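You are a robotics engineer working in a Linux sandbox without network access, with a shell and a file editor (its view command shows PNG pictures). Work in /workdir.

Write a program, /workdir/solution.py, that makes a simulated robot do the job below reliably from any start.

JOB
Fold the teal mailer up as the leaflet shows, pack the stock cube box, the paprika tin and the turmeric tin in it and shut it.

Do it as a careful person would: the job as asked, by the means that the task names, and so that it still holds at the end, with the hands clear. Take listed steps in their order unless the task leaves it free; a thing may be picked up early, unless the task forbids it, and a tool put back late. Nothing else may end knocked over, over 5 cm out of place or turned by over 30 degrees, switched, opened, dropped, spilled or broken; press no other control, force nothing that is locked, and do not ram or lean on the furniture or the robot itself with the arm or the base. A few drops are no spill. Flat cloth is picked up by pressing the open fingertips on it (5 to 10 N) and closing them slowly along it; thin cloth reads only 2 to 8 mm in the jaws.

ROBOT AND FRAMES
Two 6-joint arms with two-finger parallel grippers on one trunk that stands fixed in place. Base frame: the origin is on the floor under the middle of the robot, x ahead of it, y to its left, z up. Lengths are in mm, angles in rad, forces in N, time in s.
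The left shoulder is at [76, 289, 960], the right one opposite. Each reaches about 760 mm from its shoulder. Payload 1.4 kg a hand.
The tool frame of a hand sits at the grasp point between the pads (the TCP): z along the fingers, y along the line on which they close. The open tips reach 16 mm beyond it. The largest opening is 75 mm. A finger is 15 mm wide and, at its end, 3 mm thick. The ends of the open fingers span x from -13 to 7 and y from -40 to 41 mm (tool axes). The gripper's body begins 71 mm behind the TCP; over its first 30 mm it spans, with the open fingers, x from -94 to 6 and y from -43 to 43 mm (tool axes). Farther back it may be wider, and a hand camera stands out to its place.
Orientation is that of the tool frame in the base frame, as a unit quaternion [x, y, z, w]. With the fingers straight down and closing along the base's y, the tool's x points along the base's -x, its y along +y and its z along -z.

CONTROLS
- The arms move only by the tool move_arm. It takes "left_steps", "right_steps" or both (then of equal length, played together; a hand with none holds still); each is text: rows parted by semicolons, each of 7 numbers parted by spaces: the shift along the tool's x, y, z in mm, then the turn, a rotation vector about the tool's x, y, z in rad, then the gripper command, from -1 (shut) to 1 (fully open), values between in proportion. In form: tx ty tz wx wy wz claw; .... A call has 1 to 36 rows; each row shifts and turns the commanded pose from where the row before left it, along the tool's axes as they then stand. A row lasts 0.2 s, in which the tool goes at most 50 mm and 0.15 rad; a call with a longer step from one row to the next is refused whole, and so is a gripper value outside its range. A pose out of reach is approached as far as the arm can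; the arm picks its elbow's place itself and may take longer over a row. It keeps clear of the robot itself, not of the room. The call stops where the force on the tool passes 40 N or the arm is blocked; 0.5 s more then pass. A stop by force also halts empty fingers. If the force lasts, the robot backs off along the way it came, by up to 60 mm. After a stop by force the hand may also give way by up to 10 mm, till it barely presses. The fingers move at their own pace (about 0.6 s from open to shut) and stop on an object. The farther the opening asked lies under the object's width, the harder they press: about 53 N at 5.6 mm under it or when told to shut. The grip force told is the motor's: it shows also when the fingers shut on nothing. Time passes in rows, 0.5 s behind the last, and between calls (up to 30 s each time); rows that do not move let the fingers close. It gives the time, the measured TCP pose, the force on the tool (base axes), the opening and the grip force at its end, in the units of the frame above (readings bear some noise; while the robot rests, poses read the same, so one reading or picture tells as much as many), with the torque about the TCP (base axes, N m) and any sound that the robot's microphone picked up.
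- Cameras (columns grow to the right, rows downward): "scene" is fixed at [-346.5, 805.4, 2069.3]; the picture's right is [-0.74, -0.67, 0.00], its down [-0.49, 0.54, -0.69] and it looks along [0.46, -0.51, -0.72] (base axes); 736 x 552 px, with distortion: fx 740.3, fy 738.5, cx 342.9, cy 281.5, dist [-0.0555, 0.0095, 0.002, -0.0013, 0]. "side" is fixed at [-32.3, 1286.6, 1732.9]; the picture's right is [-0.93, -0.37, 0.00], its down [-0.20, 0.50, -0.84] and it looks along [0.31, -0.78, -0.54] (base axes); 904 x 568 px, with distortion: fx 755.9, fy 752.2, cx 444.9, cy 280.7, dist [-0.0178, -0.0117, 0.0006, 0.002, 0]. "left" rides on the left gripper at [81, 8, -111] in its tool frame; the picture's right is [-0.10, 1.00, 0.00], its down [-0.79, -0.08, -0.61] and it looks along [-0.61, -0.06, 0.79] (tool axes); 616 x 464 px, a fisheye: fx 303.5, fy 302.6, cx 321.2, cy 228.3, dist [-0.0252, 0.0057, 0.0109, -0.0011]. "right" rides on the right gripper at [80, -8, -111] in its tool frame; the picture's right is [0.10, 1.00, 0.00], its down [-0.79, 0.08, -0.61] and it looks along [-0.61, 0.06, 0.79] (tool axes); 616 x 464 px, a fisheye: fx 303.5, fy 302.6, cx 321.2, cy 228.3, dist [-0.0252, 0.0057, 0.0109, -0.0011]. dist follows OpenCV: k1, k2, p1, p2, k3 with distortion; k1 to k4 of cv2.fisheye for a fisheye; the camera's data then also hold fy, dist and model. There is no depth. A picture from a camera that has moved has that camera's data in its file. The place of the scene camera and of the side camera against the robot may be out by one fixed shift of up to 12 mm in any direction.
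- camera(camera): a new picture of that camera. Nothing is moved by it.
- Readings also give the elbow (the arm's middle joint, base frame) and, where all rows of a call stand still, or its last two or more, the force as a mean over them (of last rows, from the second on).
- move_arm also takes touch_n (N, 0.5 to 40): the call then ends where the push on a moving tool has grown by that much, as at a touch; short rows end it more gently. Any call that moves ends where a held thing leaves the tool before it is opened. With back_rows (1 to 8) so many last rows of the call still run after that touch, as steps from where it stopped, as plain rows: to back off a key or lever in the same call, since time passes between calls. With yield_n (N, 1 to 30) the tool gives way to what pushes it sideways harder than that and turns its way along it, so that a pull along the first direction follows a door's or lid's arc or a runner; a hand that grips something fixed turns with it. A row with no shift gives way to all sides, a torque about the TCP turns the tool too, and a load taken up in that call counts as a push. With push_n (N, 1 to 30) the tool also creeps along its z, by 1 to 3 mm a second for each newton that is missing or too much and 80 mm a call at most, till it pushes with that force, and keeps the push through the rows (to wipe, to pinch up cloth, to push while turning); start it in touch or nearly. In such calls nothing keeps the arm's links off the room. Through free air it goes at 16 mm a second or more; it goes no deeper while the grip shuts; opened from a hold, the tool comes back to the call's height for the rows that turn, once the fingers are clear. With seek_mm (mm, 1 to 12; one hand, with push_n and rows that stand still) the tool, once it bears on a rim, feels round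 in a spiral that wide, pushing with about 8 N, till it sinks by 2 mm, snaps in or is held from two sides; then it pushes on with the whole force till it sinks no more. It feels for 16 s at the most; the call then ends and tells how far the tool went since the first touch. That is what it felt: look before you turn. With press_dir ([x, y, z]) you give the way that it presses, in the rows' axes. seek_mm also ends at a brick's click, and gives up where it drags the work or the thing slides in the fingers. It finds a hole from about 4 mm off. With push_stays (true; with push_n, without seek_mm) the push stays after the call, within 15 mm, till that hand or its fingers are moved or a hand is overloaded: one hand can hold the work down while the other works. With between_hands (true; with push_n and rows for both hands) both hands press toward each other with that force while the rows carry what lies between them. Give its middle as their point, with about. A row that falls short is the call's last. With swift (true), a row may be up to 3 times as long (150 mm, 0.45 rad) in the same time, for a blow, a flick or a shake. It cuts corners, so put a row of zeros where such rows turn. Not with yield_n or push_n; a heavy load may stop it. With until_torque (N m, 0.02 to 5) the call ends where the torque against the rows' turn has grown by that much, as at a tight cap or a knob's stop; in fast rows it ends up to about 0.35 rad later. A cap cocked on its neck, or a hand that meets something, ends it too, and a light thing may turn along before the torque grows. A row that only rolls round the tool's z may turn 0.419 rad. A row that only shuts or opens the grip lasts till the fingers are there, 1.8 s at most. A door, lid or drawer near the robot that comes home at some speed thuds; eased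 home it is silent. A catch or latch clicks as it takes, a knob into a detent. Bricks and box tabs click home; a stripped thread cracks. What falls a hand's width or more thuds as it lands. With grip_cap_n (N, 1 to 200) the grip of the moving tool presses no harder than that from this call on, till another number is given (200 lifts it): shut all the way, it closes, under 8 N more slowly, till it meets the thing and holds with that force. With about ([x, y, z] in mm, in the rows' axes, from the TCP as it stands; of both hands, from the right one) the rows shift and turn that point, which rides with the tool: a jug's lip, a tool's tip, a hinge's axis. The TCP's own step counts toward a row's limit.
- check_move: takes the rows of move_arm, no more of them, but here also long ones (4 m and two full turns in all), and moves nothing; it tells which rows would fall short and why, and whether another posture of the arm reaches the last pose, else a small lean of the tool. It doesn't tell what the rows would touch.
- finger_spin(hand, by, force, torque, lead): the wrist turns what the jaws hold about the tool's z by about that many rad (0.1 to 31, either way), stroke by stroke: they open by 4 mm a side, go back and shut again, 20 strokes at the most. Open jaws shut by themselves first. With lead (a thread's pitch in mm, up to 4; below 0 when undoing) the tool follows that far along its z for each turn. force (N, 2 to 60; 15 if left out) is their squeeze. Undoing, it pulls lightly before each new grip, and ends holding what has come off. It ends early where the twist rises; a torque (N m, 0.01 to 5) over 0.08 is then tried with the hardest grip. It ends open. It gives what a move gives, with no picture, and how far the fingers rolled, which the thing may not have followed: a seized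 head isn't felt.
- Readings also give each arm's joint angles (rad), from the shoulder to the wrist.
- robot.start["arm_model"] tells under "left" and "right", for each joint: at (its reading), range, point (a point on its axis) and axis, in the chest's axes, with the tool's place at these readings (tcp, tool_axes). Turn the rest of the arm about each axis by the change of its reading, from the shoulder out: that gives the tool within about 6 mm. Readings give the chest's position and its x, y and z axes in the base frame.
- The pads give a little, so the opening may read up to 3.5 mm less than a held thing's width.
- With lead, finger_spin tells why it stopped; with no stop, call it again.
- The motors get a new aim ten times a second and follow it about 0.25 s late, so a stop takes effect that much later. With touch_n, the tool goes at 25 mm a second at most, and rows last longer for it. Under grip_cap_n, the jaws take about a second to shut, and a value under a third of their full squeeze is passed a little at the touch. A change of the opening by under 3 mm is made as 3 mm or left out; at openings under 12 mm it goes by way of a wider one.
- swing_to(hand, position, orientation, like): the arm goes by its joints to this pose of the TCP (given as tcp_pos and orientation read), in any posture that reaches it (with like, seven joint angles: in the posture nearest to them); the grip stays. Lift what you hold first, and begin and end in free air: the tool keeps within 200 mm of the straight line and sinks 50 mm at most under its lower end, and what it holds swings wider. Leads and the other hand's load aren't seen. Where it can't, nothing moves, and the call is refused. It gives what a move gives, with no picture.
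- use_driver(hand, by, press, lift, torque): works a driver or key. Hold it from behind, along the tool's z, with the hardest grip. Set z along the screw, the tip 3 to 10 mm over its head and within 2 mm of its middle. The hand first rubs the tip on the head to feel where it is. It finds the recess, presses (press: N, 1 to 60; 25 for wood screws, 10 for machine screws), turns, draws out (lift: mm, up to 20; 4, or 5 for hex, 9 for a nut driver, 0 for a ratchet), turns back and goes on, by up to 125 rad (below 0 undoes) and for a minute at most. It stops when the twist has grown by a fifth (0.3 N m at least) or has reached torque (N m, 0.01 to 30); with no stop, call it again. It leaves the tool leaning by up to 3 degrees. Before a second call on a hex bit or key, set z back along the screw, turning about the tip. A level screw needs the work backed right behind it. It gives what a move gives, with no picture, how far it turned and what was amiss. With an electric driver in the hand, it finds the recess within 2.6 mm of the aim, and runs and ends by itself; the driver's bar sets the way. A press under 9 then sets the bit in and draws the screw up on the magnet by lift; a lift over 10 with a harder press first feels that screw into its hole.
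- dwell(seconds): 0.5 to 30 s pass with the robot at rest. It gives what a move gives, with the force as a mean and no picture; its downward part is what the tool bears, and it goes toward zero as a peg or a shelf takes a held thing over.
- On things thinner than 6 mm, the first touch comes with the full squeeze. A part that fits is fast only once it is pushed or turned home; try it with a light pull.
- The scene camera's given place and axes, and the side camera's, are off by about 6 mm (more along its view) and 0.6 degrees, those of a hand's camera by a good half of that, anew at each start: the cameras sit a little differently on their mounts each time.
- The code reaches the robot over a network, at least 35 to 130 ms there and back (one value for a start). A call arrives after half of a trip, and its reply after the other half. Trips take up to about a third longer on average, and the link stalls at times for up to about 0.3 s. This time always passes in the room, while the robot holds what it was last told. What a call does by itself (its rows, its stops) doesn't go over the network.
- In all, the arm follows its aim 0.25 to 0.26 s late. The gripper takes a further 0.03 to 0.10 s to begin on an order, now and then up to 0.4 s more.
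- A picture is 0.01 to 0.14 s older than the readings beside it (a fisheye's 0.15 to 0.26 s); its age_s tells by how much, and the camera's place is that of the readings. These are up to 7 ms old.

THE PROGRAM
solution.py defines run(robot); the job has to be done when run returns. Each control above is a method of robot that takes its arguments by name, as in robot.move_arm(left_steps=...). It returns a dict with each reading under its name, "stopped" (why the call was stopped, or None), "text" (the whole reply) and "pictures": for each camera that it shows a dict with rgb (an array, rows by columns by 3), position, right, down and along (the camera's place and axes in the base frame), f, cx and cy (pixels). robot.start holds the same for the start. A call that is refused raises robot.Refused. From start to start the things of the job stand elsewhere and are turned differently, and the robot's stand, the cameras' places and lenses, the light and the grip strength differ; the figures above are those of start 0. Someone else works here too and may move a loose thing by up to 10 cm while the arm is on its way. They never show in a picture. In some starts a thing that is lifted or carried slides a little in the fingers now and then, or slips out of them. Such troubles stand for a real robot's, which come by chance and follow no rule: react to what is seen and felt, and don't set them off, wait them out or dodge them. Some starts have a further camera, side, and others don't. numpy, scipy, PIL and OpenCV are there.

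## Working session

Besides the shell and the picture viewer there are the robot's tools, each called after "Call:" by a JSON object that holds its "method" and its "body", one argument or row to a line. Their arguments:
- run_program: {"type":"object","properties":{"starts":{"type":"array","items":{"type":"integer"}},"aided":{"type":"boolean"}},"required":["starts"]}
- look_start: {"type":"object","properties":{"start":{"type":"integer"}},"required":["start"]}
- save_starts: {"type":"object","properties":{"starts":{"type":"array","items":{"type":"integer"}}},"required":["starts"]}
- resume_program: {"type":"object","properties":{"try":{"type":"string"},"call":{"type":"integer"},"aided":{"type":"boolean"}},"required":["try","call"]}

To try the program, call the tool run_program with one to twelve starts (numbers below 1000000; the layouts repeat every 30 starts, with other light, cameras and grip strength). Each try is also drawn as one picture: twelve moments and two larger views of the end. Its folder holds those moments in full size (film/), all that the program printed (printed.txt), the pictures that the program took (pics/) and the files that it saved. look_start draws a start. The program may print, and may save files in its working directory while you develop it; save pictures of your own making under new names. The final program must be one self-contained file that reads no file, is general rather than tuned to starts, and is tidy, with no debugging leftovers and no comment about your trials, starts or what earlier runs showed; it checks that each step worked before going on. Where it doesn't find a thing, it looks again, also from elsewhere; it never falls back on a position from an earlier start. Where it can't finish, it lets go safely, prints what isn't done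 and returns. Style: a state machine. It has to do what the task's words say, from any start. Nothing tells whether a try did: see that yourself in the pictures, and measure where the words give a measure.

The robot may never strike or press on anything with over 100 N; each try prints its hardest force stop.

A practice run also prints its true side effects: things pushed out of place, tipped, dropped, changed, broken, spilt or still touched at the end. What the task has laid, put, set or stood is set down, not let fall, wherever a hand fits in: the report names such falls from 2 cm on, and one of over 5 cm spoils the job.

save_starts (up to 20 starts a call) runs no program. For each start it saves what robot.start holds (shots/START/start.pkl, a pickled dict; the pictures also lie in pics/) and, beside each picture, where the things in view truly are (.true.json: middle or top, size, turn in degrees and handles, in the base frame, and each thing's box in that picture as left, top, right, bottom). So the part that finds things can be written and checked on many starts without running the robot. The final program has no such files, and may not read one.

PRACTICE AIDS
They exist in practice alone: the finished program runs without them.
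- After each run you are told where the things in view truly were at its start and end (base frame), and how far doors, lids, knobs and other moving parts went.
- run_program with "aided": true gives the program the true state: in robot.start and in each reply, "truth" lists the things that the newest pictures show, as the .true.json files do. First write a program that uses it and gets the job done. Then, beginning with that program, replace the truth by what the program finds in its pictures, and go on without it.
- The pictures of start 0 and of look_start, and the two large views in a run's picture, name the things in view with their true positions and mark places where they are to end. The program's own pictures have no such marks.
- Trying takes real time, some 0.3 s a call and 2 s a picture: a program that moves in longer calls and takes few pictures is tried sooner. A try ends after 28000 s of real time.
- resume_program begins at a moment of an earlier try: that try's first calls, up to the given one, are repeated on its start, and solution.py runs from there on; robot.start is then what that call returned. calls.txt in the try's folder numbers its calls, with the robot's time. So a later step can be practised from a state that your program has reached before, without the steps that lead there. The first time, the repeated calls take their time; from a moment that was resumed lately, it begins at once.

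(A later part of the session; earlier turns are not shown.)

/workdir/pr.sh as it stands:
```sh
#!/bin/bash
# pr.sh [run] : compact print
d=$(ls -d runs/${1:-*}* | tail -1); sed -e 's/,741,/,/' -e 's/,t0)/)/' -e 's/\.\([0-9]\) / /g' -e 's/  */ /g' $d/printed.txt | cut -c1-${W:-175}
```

```bash
cd /workdir && cat src/h_folds.py src/z_dev.py
```

```text
# ---------------------------------------------------------------- the folds

def springs_to(angle):
    """Where a crease comes to rest after it has been held at an angle."""
    return max(0.0, 0.62 * angle - 6)


def resists(mailer, name, length, start):
    """Torque in N mm with which a crease of some length, at rest at a start angle, pushes back."""
    return length * np.clip(0.06 * (mailer.angles[name] - start), 0.0, 1.6)


def holder(hand, heading, back, out, spread=(35, 15, 15)):
    s = SIDE[hand]
    return dict(zip(('hold heading', 'hold back', 'hold left'), zip((s * heading, back, s * out), spread)))


class Folds(Hands):

    def pinch_up(self, hands, name, spots, length, top, seconds, press=18, squeeze=10):
        """Kink a flat panel up: one fingertip pins the card behind its crease, the other pad lifts its edge."""
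        m = self.mailer
        out, wide = m.way(*PANELS[name][1][:3, 0]), min(75.0, length + 19)

        def build(spot, way, tilt):
            def placed(behind, angle, gap=0.0):
                dx = length * cosd(angle) + 1.5 * sind(angle) + behind + gap
                dy = length * sind(angle) - 1.5 * cosd(angle) - 1.5 - (angle == 0)
                width, lifted = np.hypot(dx, dy), angle > 0
                y, z = way * (out * dx + UP * dy) / width, (out * dy - UP * dx) / width
                R = np.c_[np.cross(y, z), y, z] @ ry(-tilt)
                corner = vec(6 if tilt > 0 else -5, -way * (width / 2 + 3 * lifted), 16)
                return Step(pose(R, m.spot('floor', *spot, 3.0) - (behind + 3 * lifted) * out - R @ corner), -press * UP,
                            width - 3 * (gap == 0), -way * width * (0.5 if lifted else 0.05))
            seat = placed(wide - length - 5.5, 0, 5.5)
            seat.speed, room = 15, wide - length - 10
            lift = [placed(room * (1 - top * t / 50), top * t) for t in (0.25, 0.5, 0.75, 1)]
            lower = placed(room * (1 - top / 50), 0.45 * top).changed(force=6 * UP)
            for step in lift + [lower]:
                step.width = length - 12
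            return [Step(shifted(seat.T, mm * UP), width=wide) for mm in (40, 4)] + [seat], placed(room, 0), lift, lower
        plans, flat, kinked = [], m.bent({}, (name,)), m.bent({name: top}, (name,))
        for hand, spot, way, tilt in product(hands, spots, (-1, 1), (0, -10, 10, -20, 20, -30, 30)):
            down, _, lift, _ = build(spot, way, tilt)
            moments = [(flat, {hand: down[0]}), (flat, {hand: down[2]}), (kinked, {hand: Step(lift[-1].T, width=length + 6)})]
            margin = self.room.margins(moments).min()
            plans.append((min(margin, 7) - abs(tilt) / 8 - 0.005 * len(plans), hand, (spot, way, tilt), moments))
        margin, hand, p, self.moments = max(plans)
        self.note(f'pinch {name} {hand} {p} {margin:.1f}')
        if self.body.robot is None:
            return
        down, pinch, lift, lower = build(*p)
        self.travel(hand, down[0].T, wide)
        self.go({hand: down[1:]}, speed=60)
        self.go({hand: [pinch] * 4}, grip_cap_n=15)
        self.note(f'shut w{self.body[hand].width:.1f} F{self.body[hand].force}')
        self.go({hand: lift}, spin=0.4, grip_cap_n=squeeze)
        self.note(f'lifted w{self.body[hand].width:.1f} F{self.body[hand].force}')
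        if self.body[hand].width > length - 9:
            self.body.hear(self.body.robot.dwell(seconds=seconds))
        self.note(f'held w{self.body[hand].width:.1f}')
        self.go({hand: lower}, spin=0.5)
        loose = Step(lower.T, lower.push[:3], min(75.0, self.body[hand].width + 3), lower.push[3])
        self.go({hand: [loose, loose, Step(shifted(lower.T, 6 * UP), speed=100), Step(shifted(lower.T, 40 * UP), width=75.0)]},
                grip_cap_n=GRIP)
        self.mailer = m.bent({name: 0.55 * top - 6})
        return hand

    def raise_front(self, top=147):
        m, start = self.mailer, self.mailer.angles['front']

        def way(hand):
            s = SIDE[hand]

            def build(p):
                first = attitude(m, p['heading'], p['back'], p['left'])
                last = attitude(m, p['heading'], p['end back'], p['end left'])
                v, inward, bearing = p['v'], [], []
                finger = int(np.sign(first[:, 1] @ m.way(-1, 0, 0)))
                edge = m.spot('front', -117, v)
                sunk = min(edge[2] - TABLE, 16)
                slope = np.tan(np.radians(-p['back']))
                foot = touching(first, edge + m.way(slope * (sunk - 1.5), 0, 0), m.way(1, 0, 0), 75, finger)
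                foot[2, 3] = touching(first, edge - sunk * UP, -UP, 75, finger)[2, 3]
                for by, press, speed in (((-30, 0, 40), 0, None), ((-12, 0, 6), 0, None), ((-7, 0, 0), 3, 10), ((2, 0, 0), 3, 10)):
                    inward.append((m, Step(shifted(foot, m.way(*by)), -press * UP, 75, 37 * finger, speed)))
                inward[-1][1].push[:3] += m.way(5, 0, 0)
                for angle in np.linspace(start + 12, top, int((top - start) / 14) + 1):
                    bent = m.bent({'front': angle})
                    width = np.interp(angle, (55, 110), (75, 28))
                    if angle < 55:
                        T = shifted(foot, bent.spot('front', -117, v) - edge)
                    else:
                        T = touching(between(first, last, (angle - 55) / 50), bent.spot('front', -59 - 48, v),
                                     bent.inward('front'), width, finger)
                    push = resists(bent, 'front', 190, start) / np.interp(angle, (55, 70), (58, 48)) * bent.inward('front')
                    bearing.append((bent, Step(T, push + m.way(np.interp(angle, (25, 50), (4, 0)), 0, 0), width, finger * width / 2)))
                rest = m.bent({'front': springs_to(top)})
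                outward = [(bent, Step(step.T, 0.3 * step.push[:3], step.width, step.push[3])) for bent, step in bearing[-2::-1]
                           if bent.angles['front'] > rest.angles['front']]
                clear = shifted(touching(first, rest.spot('front', -59 - 48, v), rest.inward('front'), 60, finger), m.way(-12, 0, 0))
                outward += [(rest, Step(clear, width=60)), (rest, Step(shifted(clear, m.way(-5, 10 * s, 50)), width=60))]
                return self.holding(p, p['hold u'], v - s * p['apart']), inward, bearing, [], outward
            return hand, build, {'heading': (-90 * s, 3), 'back': (-35, 5), 'left': (0, 3), 'end back': (-35, 10),
                                 'end left': (35 * s, 10), 'v': (0, 25), 'hold u': (12, 4), 'apart': (60, 12),
                                 **holder(OTHER[hand], -88, -5, 42, (10, 8, 12))}
        self.fold([way('left'), way('right')], 8)

    def raise_back(self, hands, top=147):
        m, start = self.mailer, self.mailer.angles['back']

        def way(hand):
            s, wing = SIDE[hand], f'{hand} wing'
            soft = (wing, f'{hand} back ear')

            def build(p):
                def lying(lean, skew):
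                    return m.frame[:3, :3] @ rz(-s * skew) @ rx(-s * lean) @ rz(s * p['roll']) @ DOWN
                low, flat, last = lying(p['low lean'], p['skew']), lying(p['lean'], p['skew']), lying(p['end lean'], p['end skew'])
                inward, bearing = [], []
                for v, w, press, speed in ((175, 45, 0, None), (152, 9, 0, None), (144, 0, 1, 15), (124, 0, 1, 20)):
                    T = touching(low, carry(m.frame, (174, s * v, w)), -UP)
                    inward.append((m.bent({}, soft), Step(T, -press * UP, 0.0, speed=speed)))
                for v, push in ((104, 2), (86, 3.5)):
                    T = touching(low, carry(m.frame, (174, s * v, 1)), -UP)
                    bearing.append((m.bent({}, soft + ('lid', 'flap')), Step(T, m.way(0, -push * s, 0), 0.0)))
                for angle, r, v in ((10, 114, 82), (24, 112, 80), (39, 108, 78), (55, 102, 74), (71, 92, 68),
                                    (86, 78, 66), (102, 66, 66), (115, 57, 66), (126, 52, 66)):
                    bent = m.bent({'back': angle, wing: 30, 'lid': 0.1 * max(0, r - 58)}, soft + ('lid',) * (r > 58))
                    name = 'lid' if r > 58 else 'back'
                    R = between(low, flat, angle / 20) if angle < 80 else between(flat, last, (angle - 80) / 50)
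                    T = touching(R, bent.spot(name, 59 + r, s * v), bent.inward(name))
                    push = resists(bent, 'back', 190, -6) / r * bent.inward('back') + m.way(0, -2 * s * (angle < 75), 0)
                    bearing.append((bent, Step(T, push, 0.0)))
                alone = []
                for angle in np.linspace(127, top, 3):
                    bent = m.bent({'back': angle, wing: 30}, soft)
                    T = touching(last, bent.spot('back', 59 + 51, s * 66), bent.inward('back'))
                    alone.append((bent, Step(T, m.way(-1, 0, np.interp(angle, (127, top), (-7, -10))), 0.0)))
                if start > 40:
                    bearing = [(bent, step) for bent, step in bearing if bent.angles['back'] > max(start - 8, 50)]
                    near = shifted(bearing[0][1].T, -20 * bearing[0][0].inward('back'))
                    inward = [(m, Step(T, width=0.0)) for T in (drawn_back(near, 100), near)]
                rest = m.bent({'back': springs_to(top)}, soft)
                outward = [(bent, Step(step.T, 0.3 * step.push[:3], 0.0)) for bent, step in bearing[-2::-1]
                           if bent.angles['back'] > rest.angles['back']]
                clear = touching(flat, rest.spot('back', 59 + 80, s * 70, -14), rest.inward('back'))
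                outward += [(rest, Step(clear, width=0.0)), (rest, Step(drawn_back(clear, 100), width=0.0))]
                return self.holding(p, p['hold u'], s * (66 - p['apart'])), inward, bearing, alone, outward
            return hand, build, {'low lean': (54, 3), 'lean': (70, 2), 'skew': (-16, 4), 'roll': (-2, 4), 'end lean': (48, 8),
                                 'end skew': (14, 8), 'hold u': (4, 5), 'apart': (25, 12), **holder(OTHER[hand], -96, -47, 13, (12, 5, 10))}
        self.fold([way(hand) for hand in hands], 8)

    def turn_ear(self, side, end, top=138):
        m, name, s = self.mailer, f'{side} {end} ear', SIDE[side]
        e, start = 1 if end == 'back' else -1, m.angles[name]

        def build(p):
            def lying(lean, skew):
                return m.frame[:3, :3] @ rz(-s * e * skew) @ rx(-s * lean) @ rz(s * p['roll']) @ DOWN
            first, last = lying(p['lean'], p['skew']), lying(p['end lean'], p['end skew'])

            def placed(angle, off=0.0):
                bent = m.bent({name: angle}, (name,))
                point = bent.spot(name, e * (59 + np.interp(angle, (80, top), (p['height'], 14))), s * (95 + 42), -off)
                T = touching(between(first, last, angle / top), point, bent.inward(name))
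                return bent, Step(T, (off == 0) * resists(bent, name, 55, start - 10) / 42 * bent.inward(name), 0.0)
            bearing = [placed(angle) for angle in np.linspace(start, top, int((top - start) / 20) + 2)]
            near = placed(start, 12)[1]
            inward = [(m, Step(drawn_back(near.T, 60), width=0.0)), (m, near)]
            outward = [placed(angle, 3) for angle in np.linspace(top - 10, springs_to(top), 3)] + [placed(springs_to(top), 15)]
            outward.append((outward[-1][0], Step(drawn_back(outward[-1][1].T, 60), width=0.0)))
            return self.holding(p, p['hold u'], -s * p['apart']), inward, bearing, [], outward
        self.fold([(side, build, {'lean': (48, 12), 'skew': (15 - 11 * e, 15), 'roll': (20, 25), 'end lean': (48 + 7 * e, 15),
                                  'end skew': (-12 - 19 * e, 20), 'height': (24, 3), 'hold u': (0, 10), 'apart': (35, 15),
                                  **holder(OTHER[side], -70, -11, 22)})], 6)

    def roll_side(self, side):
        m, s = self.mailer, SIDE[side]
        outer, top, inner = (f'{side} {part}' for part in ('outer', 'top', 'inner'))
        soft = (outer, top, inner, f'{side} front ear', f'{side} back ear')
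        kink = m.angles[top] + m.angles[inner]

        def shaped(up, over):
            return m.bent({outer: up, top: over / 2, inner: over / 2}, soft)

        def build(p):
            def lying(lean, tilt):
                return m.frame[:3, :3] @ rx(-s * lean) @ ry(tilt) @ DOWN
            low, u, inward, bearing = lying(p['lean'], p['low tilt']), p['u'], [], []
            for v, w, press, speed in ((255, 45, 0, None), (232, 8, 0, None), (224, 0, 1, 15), (205, 0, 1, 20)):
                T = touching(low, carry(m.frame, (u, s * v, w)), -UP)
                inward.append((m.bent({}, soft), Step(T, -press * UP, 0.0, speed=speed)))
            for up, over, lean in ((3, kink + 3, 1), (15, kink + 6, 1), (30, kink + 9, 1), (45, kink + 11, 0.9),
                                   (60, kink + 13, 0.7), (75, kink + 15, 0.4), (88, kink + 18, 0)):
                bent = shaped(up, over)
                R = between(lying(40, p['tilt']), low, lean)
                T = touching(R, bent.spot(inner, u, s * (163.2 + 38)), bent.inward(inner))
                bearing.append((bent, Step(T, min(2.5, 1 + up / 15) * bent.inward(inner), 0.0)))
            for over, lean, r, gap in ((kink + 20, 38, 38, 12), (62, 30, 38, 8), (80, 22, 38, 5), (98, 15, 39, 3), (116, 8, 40, 2),
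                                       (134, 3, 42, 1), (150, 0, 44, 0), (166, 0, 44, 0), (180, 0, 44, -6)):
                bent, R = shaped(90, over), lying(lean, p['tilt'])
                point = bent.spot(inner, u, s * (163.2 + r))
                width = min(75, (99.7 + gap - (point - m.frame[:3, 3]) @ m.way(0, s, 0)) / cosd(lean))
                T = touching(R, point, bent.inward(inner), width, -s)
                bearing.append((bent, Step(T, m.way(0, -2.5 * s, -4 * sind(over)), width, -s * width / 2)))
            done = shaped(90, 180)
            T = pose(R, done.spot('floor', u, s * 94.7, 16) - R @ TIP)
            outward = [(done, Step(T, width=26.0))] * 2 + [(done, Step(drawn_back(T, 75), width=26.0))]
            return self.holding(p, p['hold u'], -s * p['apart']), inward, bearing, [], outward
        self.fold([(side, build, {'lean': (55, 6), 'low tilt': (-5, 15), 'tilt': (-15, 12), 'u': (0, 6), 'hold u': (0, 10),
                                  'apart': (25, 15), **holder(OTHER[side], -70, -11, 22)})], 3)


# ---- development aids
import pickle, os, sys
np.set_printoptions(precision=1, suppress=True, linewidth=200)
SHORT={'front wall':'F','back wall':'B','left front ear':'eLF','right front ear':'eRF','left back ear':'eLB','right back ear':'eRB','left outer wall':'oL','right outer wall':'oR','left wall top':'tL','right wall top':'tR','left inner wall':'iL','right inner wall':'iR','lid':'lid','left lid wing':'wL','right lid wing':'wR','tuck flap':'flap'}
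def truth(r):
    return {t['name'].replace('teal mailer ',''):t for t in r.get('truth') or []}
LAST={}
def tline(r):
    T=truth(r);m=T.get('teal mailer');s=''
    if m: s=f"M({m['centre'][0]:.0f},{m['centre'][1]:.0f},{m['centre'][2]:.0f},{m['yaw']+90:.0f},t{m['tilt']})"
    return s+' '+' '.join(f"{k}={T[n]['now']:.1f}" for n,k in SHORT.items() if n in T and abs(T[n]['now'])>=1.5)
class Counted:
    def __init__(s,robot,n=0): s._r=robot;s.n=n;s.start=robot.start;s.Refused=robot.Refused;s.last=robot.start
    def __getattr__(s,k):
        f=getattr(s._r,k)
        def g(**a):
            s.n+=1;s.last=f(**a)
            if 'out of reach' in s.last['text']: print('SHORT',[l for l in s.last['text'].split(chr(10)) if 'out of reach' in l])
            LAST.update({n:t['now'] for n,t in truth(s.last).items() if 'now' in t});return s.last
        return g
def checkpoint(name,body,**more):
    r=body.robot;body.robot=None;rd=body.reading;body.reading=None
    pickle.dump(dict(n=r.n,arms={h:{k:v for k,v in a.__dict__.items() if k!='chain'} for h,a in body.arms.items()},**more),open(f'ck_{name}.pkl','wb'));body.robot=r;body.reading=rd
    print(f'CHECKPOINT {name} call {r.n}')
def restore(robot,path):
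    d=pickle.load(open('/workdir/runs/'+path,'rb'));robot=Counted(robot,d['n'])
    if 'left_tcp_pos' not in robot.start: robot.start=robot.dwell(seconds=0.5)
    body=Body(robot)
    for h in SIDE: body[h].__dict__.update(d['arms'][h])
    for h in SIDE: body[h].push=np.r_[body[h].push,0][:4]
    return body,d
TN={'front':'front wall','back':'back wall','lid':'lid','flap':'tuck flap'}
for h_ in SIDE: TN.update({f'{h_} front ear':f'{h_} front ear',f'{h_} back ear':f'{h_} back ear',f'{h_} outer':f'{h_} outer wall',f'{h_} top':f'{h_} wall top',f'{h_} inner':f'{h_} inner wall',f'{h_} wing':f'{h_} lid wing'})
def true_mailer(r,m):
    T=truth(r);A=dict(m.angles)
    for n,t in TN.items():
        if t in T: A[n]=T[t]['now']
        elif t in LAST: A[n]=LAST[t]
    if 'teal mailer' not in T: return Mailer(m.place,A)
    c=T['teal mailer'];pl=vec(*c['centre'][:2],(c['yaw']+180)%180-90);z=Mailer((0,0,0),A);P=[(0,0)];Q=[c['centre'][:2]]
    for n,t in TN.items():
        if t in T and n not in('lid','flap') and 'wing' not in n and all(TN[q] in T for q in TN if q in (PANELS[n][0],)):
            o=PANELS[n][1][:3,3].copy()
            if 'ear' in n: o[0]=np.sign(o[0])*89
            P.append(carry(z.fold(n),o)[:2]);Q.append(T[t]['pivot'][:2])
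    P,Q=np.array(P),np.array(Q)
    x=least_squares(lambda x:np.r_[(P@rz(x[2])[:2,:2].T+x[:2]-Q).ravel(),x[2]-pl[2]],pl,loss='soft_l1').x
    return Mailer(x,A)
def mline(m): return f'({m.place[0]:.1f},{m.place[1]:.1f},{m.place[2]:.1f}) '+' '.join(f"{SHORT[TN[n]]}={a:.0f}" for n,a in m.angles.items() if abs(a)>.5)
def draw(moments,out,body=None):
    from PIL import Image,ImageDraw
    views=[np.array([[0,-1,0],[-1,0,0],[0,0,1.]]),np.array([[0,-1,0],[0,0,-1],[-1,0,0.]]),np.array([[-1,0,0],[0,0,-1],[0,1,0.]])]
    S=.62;W,H=400,290;im=Image.new('RGB',(W*3,H*len(moments)),'white');d=ImageDraw.Draw(im)
    for i,(m,steps) in enumerate(moments):
        for j,V in enumerate(views):
            c=m.frame[:3,3]+(0,0,130 if j else 0);f=lambda P:((np.asarray(P)-c)@V.T)*S+(W*j+W/2,H*i+H/2+(30 if j else 0),0);polys=[]
            for n,(_,_,o) in PANELS.items(): polys.append((f(carry(m.fold(n),np.c_[o,o[:,0]*0+1.5])),(90,200,190)))
            for h,s in steps.items():
                col=(255,150,150) if h=='left' else (150,150,255);F=FINGER+(0,s.width/2,0)
                for X in(F,F*(1,-1,1),np.vstack([PALM,PALM*(1,-1,1)]),np.vstack([CAMERA,CAMERA*(1,-1,1)])):
                    P=f(carry(s.T,X));polys.append((P[ConvexHull(P[:,:2],qhull_options='QJ').vertices],col))
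                ch=Chain(SIDE[h]);B=f(balls(ch,ch.solve(s.T),s.width))
                for p,r in zip(B[-11:],RADII[-11:]*S): d.ellipse([p[0]-r,p[1]-r,p[0]+r,p[1]+r],outline=col)
            for P,col in sorted(polys,key=lambda t:t[0][:,2].mean()): d.polygon([tuple(p[:2]) for p in P],fill=col,outline='black')
    im.save(out)
def explain(room,moments):
    N='joint trunk easel table card goods'.split()
    for i,(m,steps) in enumerate(moments):
        g=room.margins([(m,steps)]);names=[f'{h[0]}:{n}' for h in SIDE if h in steps for n in N]+['arms']
        s=' '.join(f'{n}={v:.0f}' for n,v in zip(names,g) if v<8)
        if s: print('  ',i,s)
```

```bash
cd /workdir && cat src/b_cam.py src/d_flat.py
```

```text
# ---------------------------------------------------------------- cameras

MOUNTS = {'left': nudge(vec(80.4, 7.8, -111.1, -0.497, -0.547, 1.601)),
          'right': nudge(vec(80.3, -8.0, -111.0, -0.534, -0.484, 1.415))}


class View:
    """A picture with its lens and the pose of its camera."""

    def __init__(self, picture):
        self.rgb = np.asarray(picture['rgb'])
        self.focal = vec(picture['f'], picture.get('fy', picture['f']))
        self.centre = vec(picture['cx'], picture['cy'])
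        self.dist = np.r_[picture.get('dist', []), np.zeros(5)][:5]
        self.fisheye = picture.get('model') == 'fisheye'
        u, _, vt = np.linalg.svd(np.array([picture[k] for k in ('right', 'down', 'along')], float).T)
        self.pose = pose(u @ vt, picture['position'])
        self.size = self.rgb.shape[1::-1]
        colour = self.rgb.astype(np.float32)
        red, green, blue = colour.transpose(2, 0, 1)
        self.light = colour.mean(2)
        self.teal = (np.minimum(green, 1.15 * blue) - red) / (self.light + 10)

    def lens(self, X):
        """Pixels of points given in the camera's own axes."""
        d = self.dist
        if self.fisheye:
            r = np.hypot(X[..., 0], X[..., 1]) + 1e-9
            angle = np.minimum(np.arctan2(r, X[..., 2]), 1.9)
            s = angle * angle
            flat = X[..., :2] * (angle * (1 + s * (d[0] + s * (d[1] + s * (d[2] + s * d[3])))) / r)[..., None]
        else:
            depth = np.maximum(X[..., 2], 1.0)
            a, b = X[..., 0] / depth, X[..., 1] / depth
            s = np.minimum(a * a + b * b, 2.0)
            k = 1 + s * (d[0] + s * (d[1] + s * d[4]))
            flat = np.stack([a * k + 2 * d[2] * a * b + d[3] * (s + 2 * a * a),
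                             b * k + 2 * d[3] * a * b + d[2] * (s + 2 * b * b)], -1)
        return flat * self.focal + self.centre

    def project(self, points, camera=None):
        camera = self.pose if camera is None else camera
        return self.lens((np.asarray(points, float) - camera[:3, 3]) @ camera[:3, :3])

    def rays(self, pixels):
        """Directions of pixels, in the camera's own axes."""
        pixels = np.asarray(pixels, float).reshape(-1, 2)
        flat = (pixels - self.centre) / self.focal
        guess = flat.copy()
        for _ in range(8):
            r = np.linalg.norm(guess, axis=1, keepdims=True) + 1e-9
            if self.fisheye:
                X = np.c_[guess / r * np.sin(r), np.cos(r)]
            else:
                X = np.c_[guess, np.ones(len(guess))] / np.sqrt(1 + r * r)
            guess += flat - (self.lens(X) - self.centre) / self.focal
        return X

    def on_plane(self, pixels, height):
        rays = self.rays(pixels) @ self.pose[:3, :3].T
        return self.pose[:3, 3] + rays * ((height - self.pose[2, 3]) / rays[:, 2:])


def sample(image, pixels, outside=0.0):
    return map_coordinates(image, [pixels[..., 1], pixels[..., 0]], order=1, cval=outside)


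def across(view, points, along, camera):
    """Pixels of points on edges, and the edges' unit normals in the picture."""
    pixels = view.project(points, camera)
    tangent = view.project(points + along, camera) - pixels
    normal = np.c_[-tangent[:, 1], tangent[:, 0]]
    return pixels, normal / (np.linalg.norm(normal, axis=1, keepdims=True) + 1e-9)


def find_steps(image, pixels, normals, reach):
    """Along each normal the strongest rise of the image: offset, height, and the values either side."""
    offsets = np.arange(-reach - 1.5, reach + 1.6, 0.25)
    line = sample(image, pixels[:, None] + offsets[None, :, None] * normals[:, None])
    rise = line[:, 12:] - line[:, :-12]
    best = rise.argmax(1)
    rows = np.arange(len(best))
    window = line[rows[:, None], best[:, None] + np.arange(13)]
    height = rise[rows, best] * (best > 0) * (best < rise.shape[1] - 1)
    share = np.clip((window - window[:, :1]) / np.maximum(height, 1e-6)[:, None], 0, 1)
    where = offsets[best] + 0.25 * (12.5 - share.sum(1))
    return where, height, window[:, 0], window[:, -1]


FINGER_EDGES = (((-6.2, 37.5, 14.6), (-32.1, 37.5, -21.4), 14, -1),
                ((3.9, 37.5, 14.6), (-3.8, 37.5, 14.6), 5, -1),
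                ((5.6, 41.3, 13.0), (5.6, 44.4, -4.4), 14, 1),
                ((5.6, 38.2, 14.6), (5.6, 39.5, 14.6), 3, 0))


def find_mount(view, nominal):
    """How a hand camera sits on its tool, from the outline of the open fingertips."""
    points, along, outward = [], [], []
    for side in (-1, 1):
        for a, b, count, facing in FINGER_EDGES:
            a, b = vec(*a) * (1, side, 1), vec(*b) * (1, side, 1)
            points += list(a + np.linspace(0.05, 0.95, count)[:, None] * (b - a))
            along += [unit(b - a)] * count
            outward += [facing * side] * count
    points, along, outward = np.array(points), np.array(along), np.array(outward)
    x, green = np.zeros(6), view.rgb[..., 1].astype(np.float32)
    for reach in (14, 7, 3, 2):
        pixels, normals = across(view, points, along, nominal @ nudge(x))
        normals *= np.where(outward != 0, np.sign(normals[:, 0] * outward), -np.sign(normals[:, 1]))[:, None]
        where, height, dark, _ = find_steps(np.log(green + 30), pixels, normals, reach)
        if reach < 4:
            where = find_steps(green, pixels, normals, reach)[0]
        good = (height > 0.25) & (dark < np.log(140))
        seen = pixels + where[:, None] * normals

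        def misfit(x):
            off = ((view.project(points, nominal @ nudge(x)) - seen) * normals).sum(1)
            return np.r_[off * good / 0.4, x[:3] / 3, x[3:] / 0.005]
        x = least_squares(misfit, x, loss='soft_l1').x
    return x if good.mean() > 0.6 else None


HALF_OUTLINE = [(-117, 10), (-117, 95), (-114.5, 95), (-112, 127), (-99, 150), (-66, 150), (-64, 148), (-64, 97),
                (-60, 97), (-60, 157), (-56, 157), (-53, 219), (53, 219), (56, 157), (60, 157), (60, 97), (64, 97),
                (64, 148), (66, 150), (99, 150), (112, 127), (114.5, 95), (117, 95), (117, 88), (121, 88),
                (125, 101), (135, 114), (150, 126), (167, 136), (207, 136), (224, 88), (232, 88), (232, 83), (265, 83), (277, 77), (283, 63)]
OUTLINE = np.array(HALF_OUTLINE + [(u, -v) for u, v in HALF_OUTLINE[::-1]], float)
CARD = 2.5
TABLE = 740.0


def outline_points():
    points, along = [], []
    for a, b in zip(OUTLINE[:-1], OUTLINE[1:]):
        length = np.linalg.norm(b - a)
        slit = max(abs(abs(a[0]) - 62), abs(abs(b[0]) - 62)) < 3
        if length > 22 and not slit:
            t = np.arange(3, length - 2, 4)[:, None] / length
            points += list(a + t * (b - a))
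            along += [(b - a) / length] * len(t)
    count = len(points)
    return np.c_[points, np.full(count, CARD)], np.c_[along, np.zeros(count)]


def camera_over_blank(view, camera, reaches=(30, 18, 9, 4, 2, 2)):
    """Refine a camera's pose in the flat blank's frame. Gives the pose, its weight and the count of edge points."""
    points, along = outline_points()
    x = np.zeros(6)
    for reach in reaches:
        guess = camera @ nudge(x)
        pixels, normals = across(view, points, along, guess)
        inward = view.project(points - np.cross((0, 0, 1), along), guess) - pixels
        normals *= np.sign((inward * normals).sum(1))[:, None]
        where, height, _, _ = find_steps(view.teal, pixels, normals, reach)
        seen = pixels + where[:, None] * normals
        good = (height > 0.12) & (sample(view.light, seen - 3 * normals) > 0.9 * sample(view.light, seen + 3 * normals))
        if good.sum() < 30:
            return camera, None, 0

        def misfit(x):
            off = ((view.project(points[good], camera @ nudge(x)) - seen[good]) * normals[good]).sum(1)
            return np.r_[off, x[:3] / 30, x[3:] / 0.2]
        fit = least_squares(misfit, x, loss='cauchy', f_scale=max(0.6, reach / 5))
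        x = fit.x
    spread = np.linalg.inv(fit.jac.T @ fit.jac) * 0.5 ** 2 + np.diag([0.3 ** 2] * 3 + [0.002 ** 2] * 3)
    return camera @ nudge(x), np.linalg.cholesky(np.linalg.inv(spread)).T, int((abs(fit.fun[:-6]) < 0.8).sum())


def frame_of(place):
    return pose(rz(place[2]), (place[0], place[1], TABLE))


def calibrate(body, shots, place):
    """Fit both arms' errors and the blank's place to pictures of the flat blank."""
    size = len(ERROR_SIZE)
    loads = [body[view.name].chain.load(view.q) for view, _, _ in shots]

    def misfit(x):
        blank, out = frame_of(place + x[:3]), [x[3:], x[:3] / 100]
        for (view, camera, weight), load in zip(shots, loads):
            arm = body[view.name]
            errors = (x[3:3 + size] if view.name == 'left' else x[3 + size:]) * ERROR_SIZE
            D = inverse(blank @ camera) @ arm.true_pose(view.q, view.strain, errors, load) @ arm.mount
            out.append(weight @ np.r_[D[:3, 3], cv2.Rodrigues(D[:3, :3])[0].ravel()])
        return np.concatenate(out)
    fit = least_squares(misfit, np.zeros(3 + 2 * size), loss='soft_l1', f_scale=2.0, max_nfev=25)
    body['left'].errors = fit.x[3:3 + size] * ERROR_SIZE
    body['right'].errors = fit.x[3 + size:] * ERROR_SIZE
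    return place + fit.x[:3], np.sqrt(np.mean(fit.fun[3 + 2 * size:] ** 2))
```

```bash
cd /workdir && ls runs/048_start11 runs/048_start11/film | head -50; ls pics | head; W=170 ./pr.sh 048 | tail -60
```

```text
runs/048_start11:
calls.txt
ck_back.pkl
ck_front0.pkl
ck_front1.pkl
ck_set.pkl
film
film.png
pics
printed.txt
solution.py

runs/048_start11/film:
00_74s.png
01_88s.png
02_100s.png
03_112s.png
04_133s.png
05_146s.png
06_174s.png
07_215s.png
08_244s.png
09_279s.png
10_312s.png
11_319s.png
 2 lag 3 [ 1. 3. -5.] push [ -0 1 -11.5] slid [0. 0.] w0/0 M(376,92,-11) B=143 eLB=-14 wL=25 
 2 lag 2 [ 2. 2. -5.] push [ -0 1 -12. ] slid [0. 0.] w0/0 M(376,92,-11) B=144 eLB=-16 wL=25 
 held M(376,92,-11) B=146 eLB=-24 wL=25 
 1 lag 5 [7. 2. 0.] push [-0 -0. -2.6] slid [0. 0.] w0/0 M(376,92,-11) B=141 eLB=-17 wL=25 
 1 lag 3 [ 6. 1. -2.] push [ 0 0 -2.3] slid [0. 0.] w0/0 M(376,92,-11) B=129 eLB=-10 wL=25 
 2 lag 3 [ 5. 1. -2.] push [ 1 0 -2.5] slid [0. 0.] w0/0 M(376,92,-11) B=128 eLB=-10 wL=25 
 back M(376,92,-11) B=128 eLB=-10 wL=25 
STATE (376.4,92.3,-10.8) B=86 eLB=-10 eRB=-10 wL=26
CHECKPOINT back call 91
 pinch front left ((-59, 35), -1, -30) 1 M(376,92,-11) eRB=-10 wL=25 
 shut w64 F[-1 -0 13.1] M(374,93,-11) B=85 eLB=-10 wL=25 
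 lifted w47 F[-1 1 12.2] M(372,93,-10) B=82 eLB=-10 wL=25 
 held w47 M(372,93,-10) B=82 eLB=-10 wL=25 
STATE (372.3,93.6,-10.5) B=82 eLB=-10 eRB=-10 wL=26
CHECKPOINT set call 101
 pinch front left ((-59, 35), -1, -20) 3 M(372,94,-11) eRB=-10 wL=25 
 shut w63 F[ 1 -3 14.2] M(371,94,-10) B=82 eLB=-10 wL=25 
 lifted w46 F[-0 1 11.8] M(370,94,-10) B=79 eLB=-10 wL=25 
 held w46 M(370,94,-10) B=79 eLB=-10 wL=25 
STATE (370.1,94.1,-10.3) B=80 eLB=-10 eRB=-10 wL=26
CHECKPOINT set call 111
 pinch front left ((-59, 35), -1, -10) 5 M(370,94,-10) eLB=-10 wL=25 
 shut w64 F[-1 -2 18.7] M(368,95,-10) B=79 eLB=-10 wL=25 
 lifted w45 F[ 3 -2 12.3] M(366,95,-10) F=4 B=75 eLB=-10 wL=25 
 held w45 M(366,95,-10) F=4 B=75 eLB=-10 wL=25 
STATE (366.0,95.0,-9.9) F=5 B=76 eLB=-10 eRB=-10 wL=26
CHECKPOINT set call 121
 plan right 1 heading=90 back=-28 left=-3 end back=-41 end left=-38 v=33 hold u=9 apart=73 hold heading=-88 hold back=-0 hold left=45 M(366,95,-10) eRB=-10 wL=25 
 moved M(368,95,-9) F=5 B=75 eLB=-10 wL=25 
 1 lag 3 [-18. -6. 2.] push [ 4 -0. 2.3] slid [-21. -8.] w75/75 M(369,95,745,-9,t2) F=13 B=75 eLB=-10 oL=2 wL=25 
 2 lag -28 [-21. -3. -22.] push [ 3 -0 5.5] slid [-21. -5.] w75/75 M(369,95,742,-9) F=5 B=76 eLB=-10 wL=25 
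 3 lag -9 [ 5. 1. -14.] push [ 0. -1 3.1] slid [-7. -5.] w75/75 M(369,97,742,-9) F=5 B=76 eLB=-10 wL=25 
 4 lag -3 [ -0. -3. -10.] push [ 0 -0 3. ] slid [-1. -7.] w75/74 M(369,97,-9) F=5 B=76 eLB=-10 wL=25 
 5 lag -18 [-21. 8. -0.] push [ 2 -0 -0.1] slid [-6. -5.] w65/63 M(369,97,742,-9) F=5 B=76 eLB=-10 wL=25 
 6 lag -7 [-7. 1. -1.] push [0 0 0.1] slid [-8. -5.] w52/52 M(369,97,742,-9) F=5 B=76 eLB=-10 wL=25 
 7 lag -3 [-3. 1. 0.] push [ 0 0 -0.2] slid [-8. -5.] w42/41 M(369,97,742,-9) F=5 B=76 eLB=-10 wL=25 
 8 lag -5 [-5. 4. 3.] push [ 1. 0 -0.5] slid [-8. -5.] w29/30 M(369,97,742,-9) F=5 B=76 eLB=-10 wL=25 
 9 lag -5 [-5. 1. 1.] push [ 1 0 -0.6] slid [-8. -5.] w29/28 M(369,97,742,-9) F=5 B=76 eLB=-10 wL=25 
 10 lag -4 [-2. 3. 4.] push [ 0 0 -1.1] slid [-7. -5.] w29/28 M(369,97,742,-9) F=5 B=76 eLB=-10 wL=25 
 11 lag -4 [-3. 2. 4.] push [ 0 1 -1.4] slid [-8. -6.] w29/28 M(369,97,742,-9) F=5 B=76 eLB=-10 wL=25 
 held M(369,97,742,-9) F=5 B=76 eLB=-10 wL=25 
STATE (369.0,96.0,-9.2) F=5 B=77 eLF=1 eLB=-10 eRB=-10 wL=26
CHECKPOINT front0 call 145
 plan right 2 heading=90 back=-31 left=-2 end back=-39 end left=-34 v=31 hold u=11 apart=76 hold heading=-87 hold back=-3 hold left=45 M(369,96,-9) eLB=-10 eRB=-10 wL=25 
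 moved M(369,96,-9) F=5 B=76 eLB=-10 wL=25 
 1 lag 4 [-17. -5. 3.] push [4 0. 2.3] slid [-19. -8.] w75/75 M(372,95,745,-8,t2) F=13 B=76 eLB=-10 oL=2 wL=25 
 2 lag -30 [-23. -6. -23.] push [ 3 -0 5.5] slid [-23. -6.] w75/75 M(372,95,742,-8) F=5 B=77 eLB=-10 wL=25 
 3 lag -7 [ 7. 1. -13.] push [-0 -1 3. ] slid [-10. -8.] w75/75 M(372,97,742,-8) F=5 B=77 eLB=-10 wL=25 
 4 lag 5 [ 7. 4. -7.] push [ 0 -1. 3. ] slid [ 3. -9.] w75/74 M(372,98,742,-8) F=5 B=77 eLB=-10 wL=25 
 5 lag -29 [-31. 7. -4.] push [ 3 -0 0.7] slid [-10. -6.] w64/63 M(372,98,742,-8) F=5 B=77 eLB=-10 wL=25 
 6 lag -1 [ 0. -2. -3.] push [0. 0 0.4] slid [-8. -8.] w53/52 M(372,98,742,-8) F=5 B=77 eLB=-10 wL=25 
 7 lag -3 [-3. 3. 1.] push [ 1. 0 -0.1] slid [-4. -6.] w41/41 M(372,98,742,-8) F=5 B=77 eLB=-10 wL=25 
 8 lag -6 [-6. 2. 3.] push [ 1 0 -0.4] slid [-5. -8.] w31/30 M(372,98,742,-8) F=5 B=77 eLB=-10 wL=25 
 9 lag -5 [-5. 2. 0.] push [ 1 0 -0.6] slid [-6. -8.] w28/28 M(372,98,742,-8) F=5 B=77 eLB=-10 wL=25 
 10 lag -4 [-2. 4. 5.] push [ 0 0 -1.2] slid [-6. -8.] w28/28 M(372,98,742,-8) F=5 B=77 eLB=-10 wL=25 
 11 lag -2 [-1. -0. 1.] push [ 1. 1 -1.3] slid [-5. -8.] w28/28 M(372,98,742,-8) F=5 B=77 eLB=-10 wL=25 
 11 lag -3 [-3. -0. 1.] push [ 1 1 -1.8] slid [-6. -8.] w28/28 M(372,98,742,-8) F=5 B=77 eLB=-10 wL=25 
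 held M(372,98,742,-8) F=5 B=77 eLB=-10 wL=25 
STATE (372.9,96.9,-8.1) F=5 B=77 eLF=1 eLB=-10 eRB=-10 wL=26
CHECKPOINT front1 call 170
```

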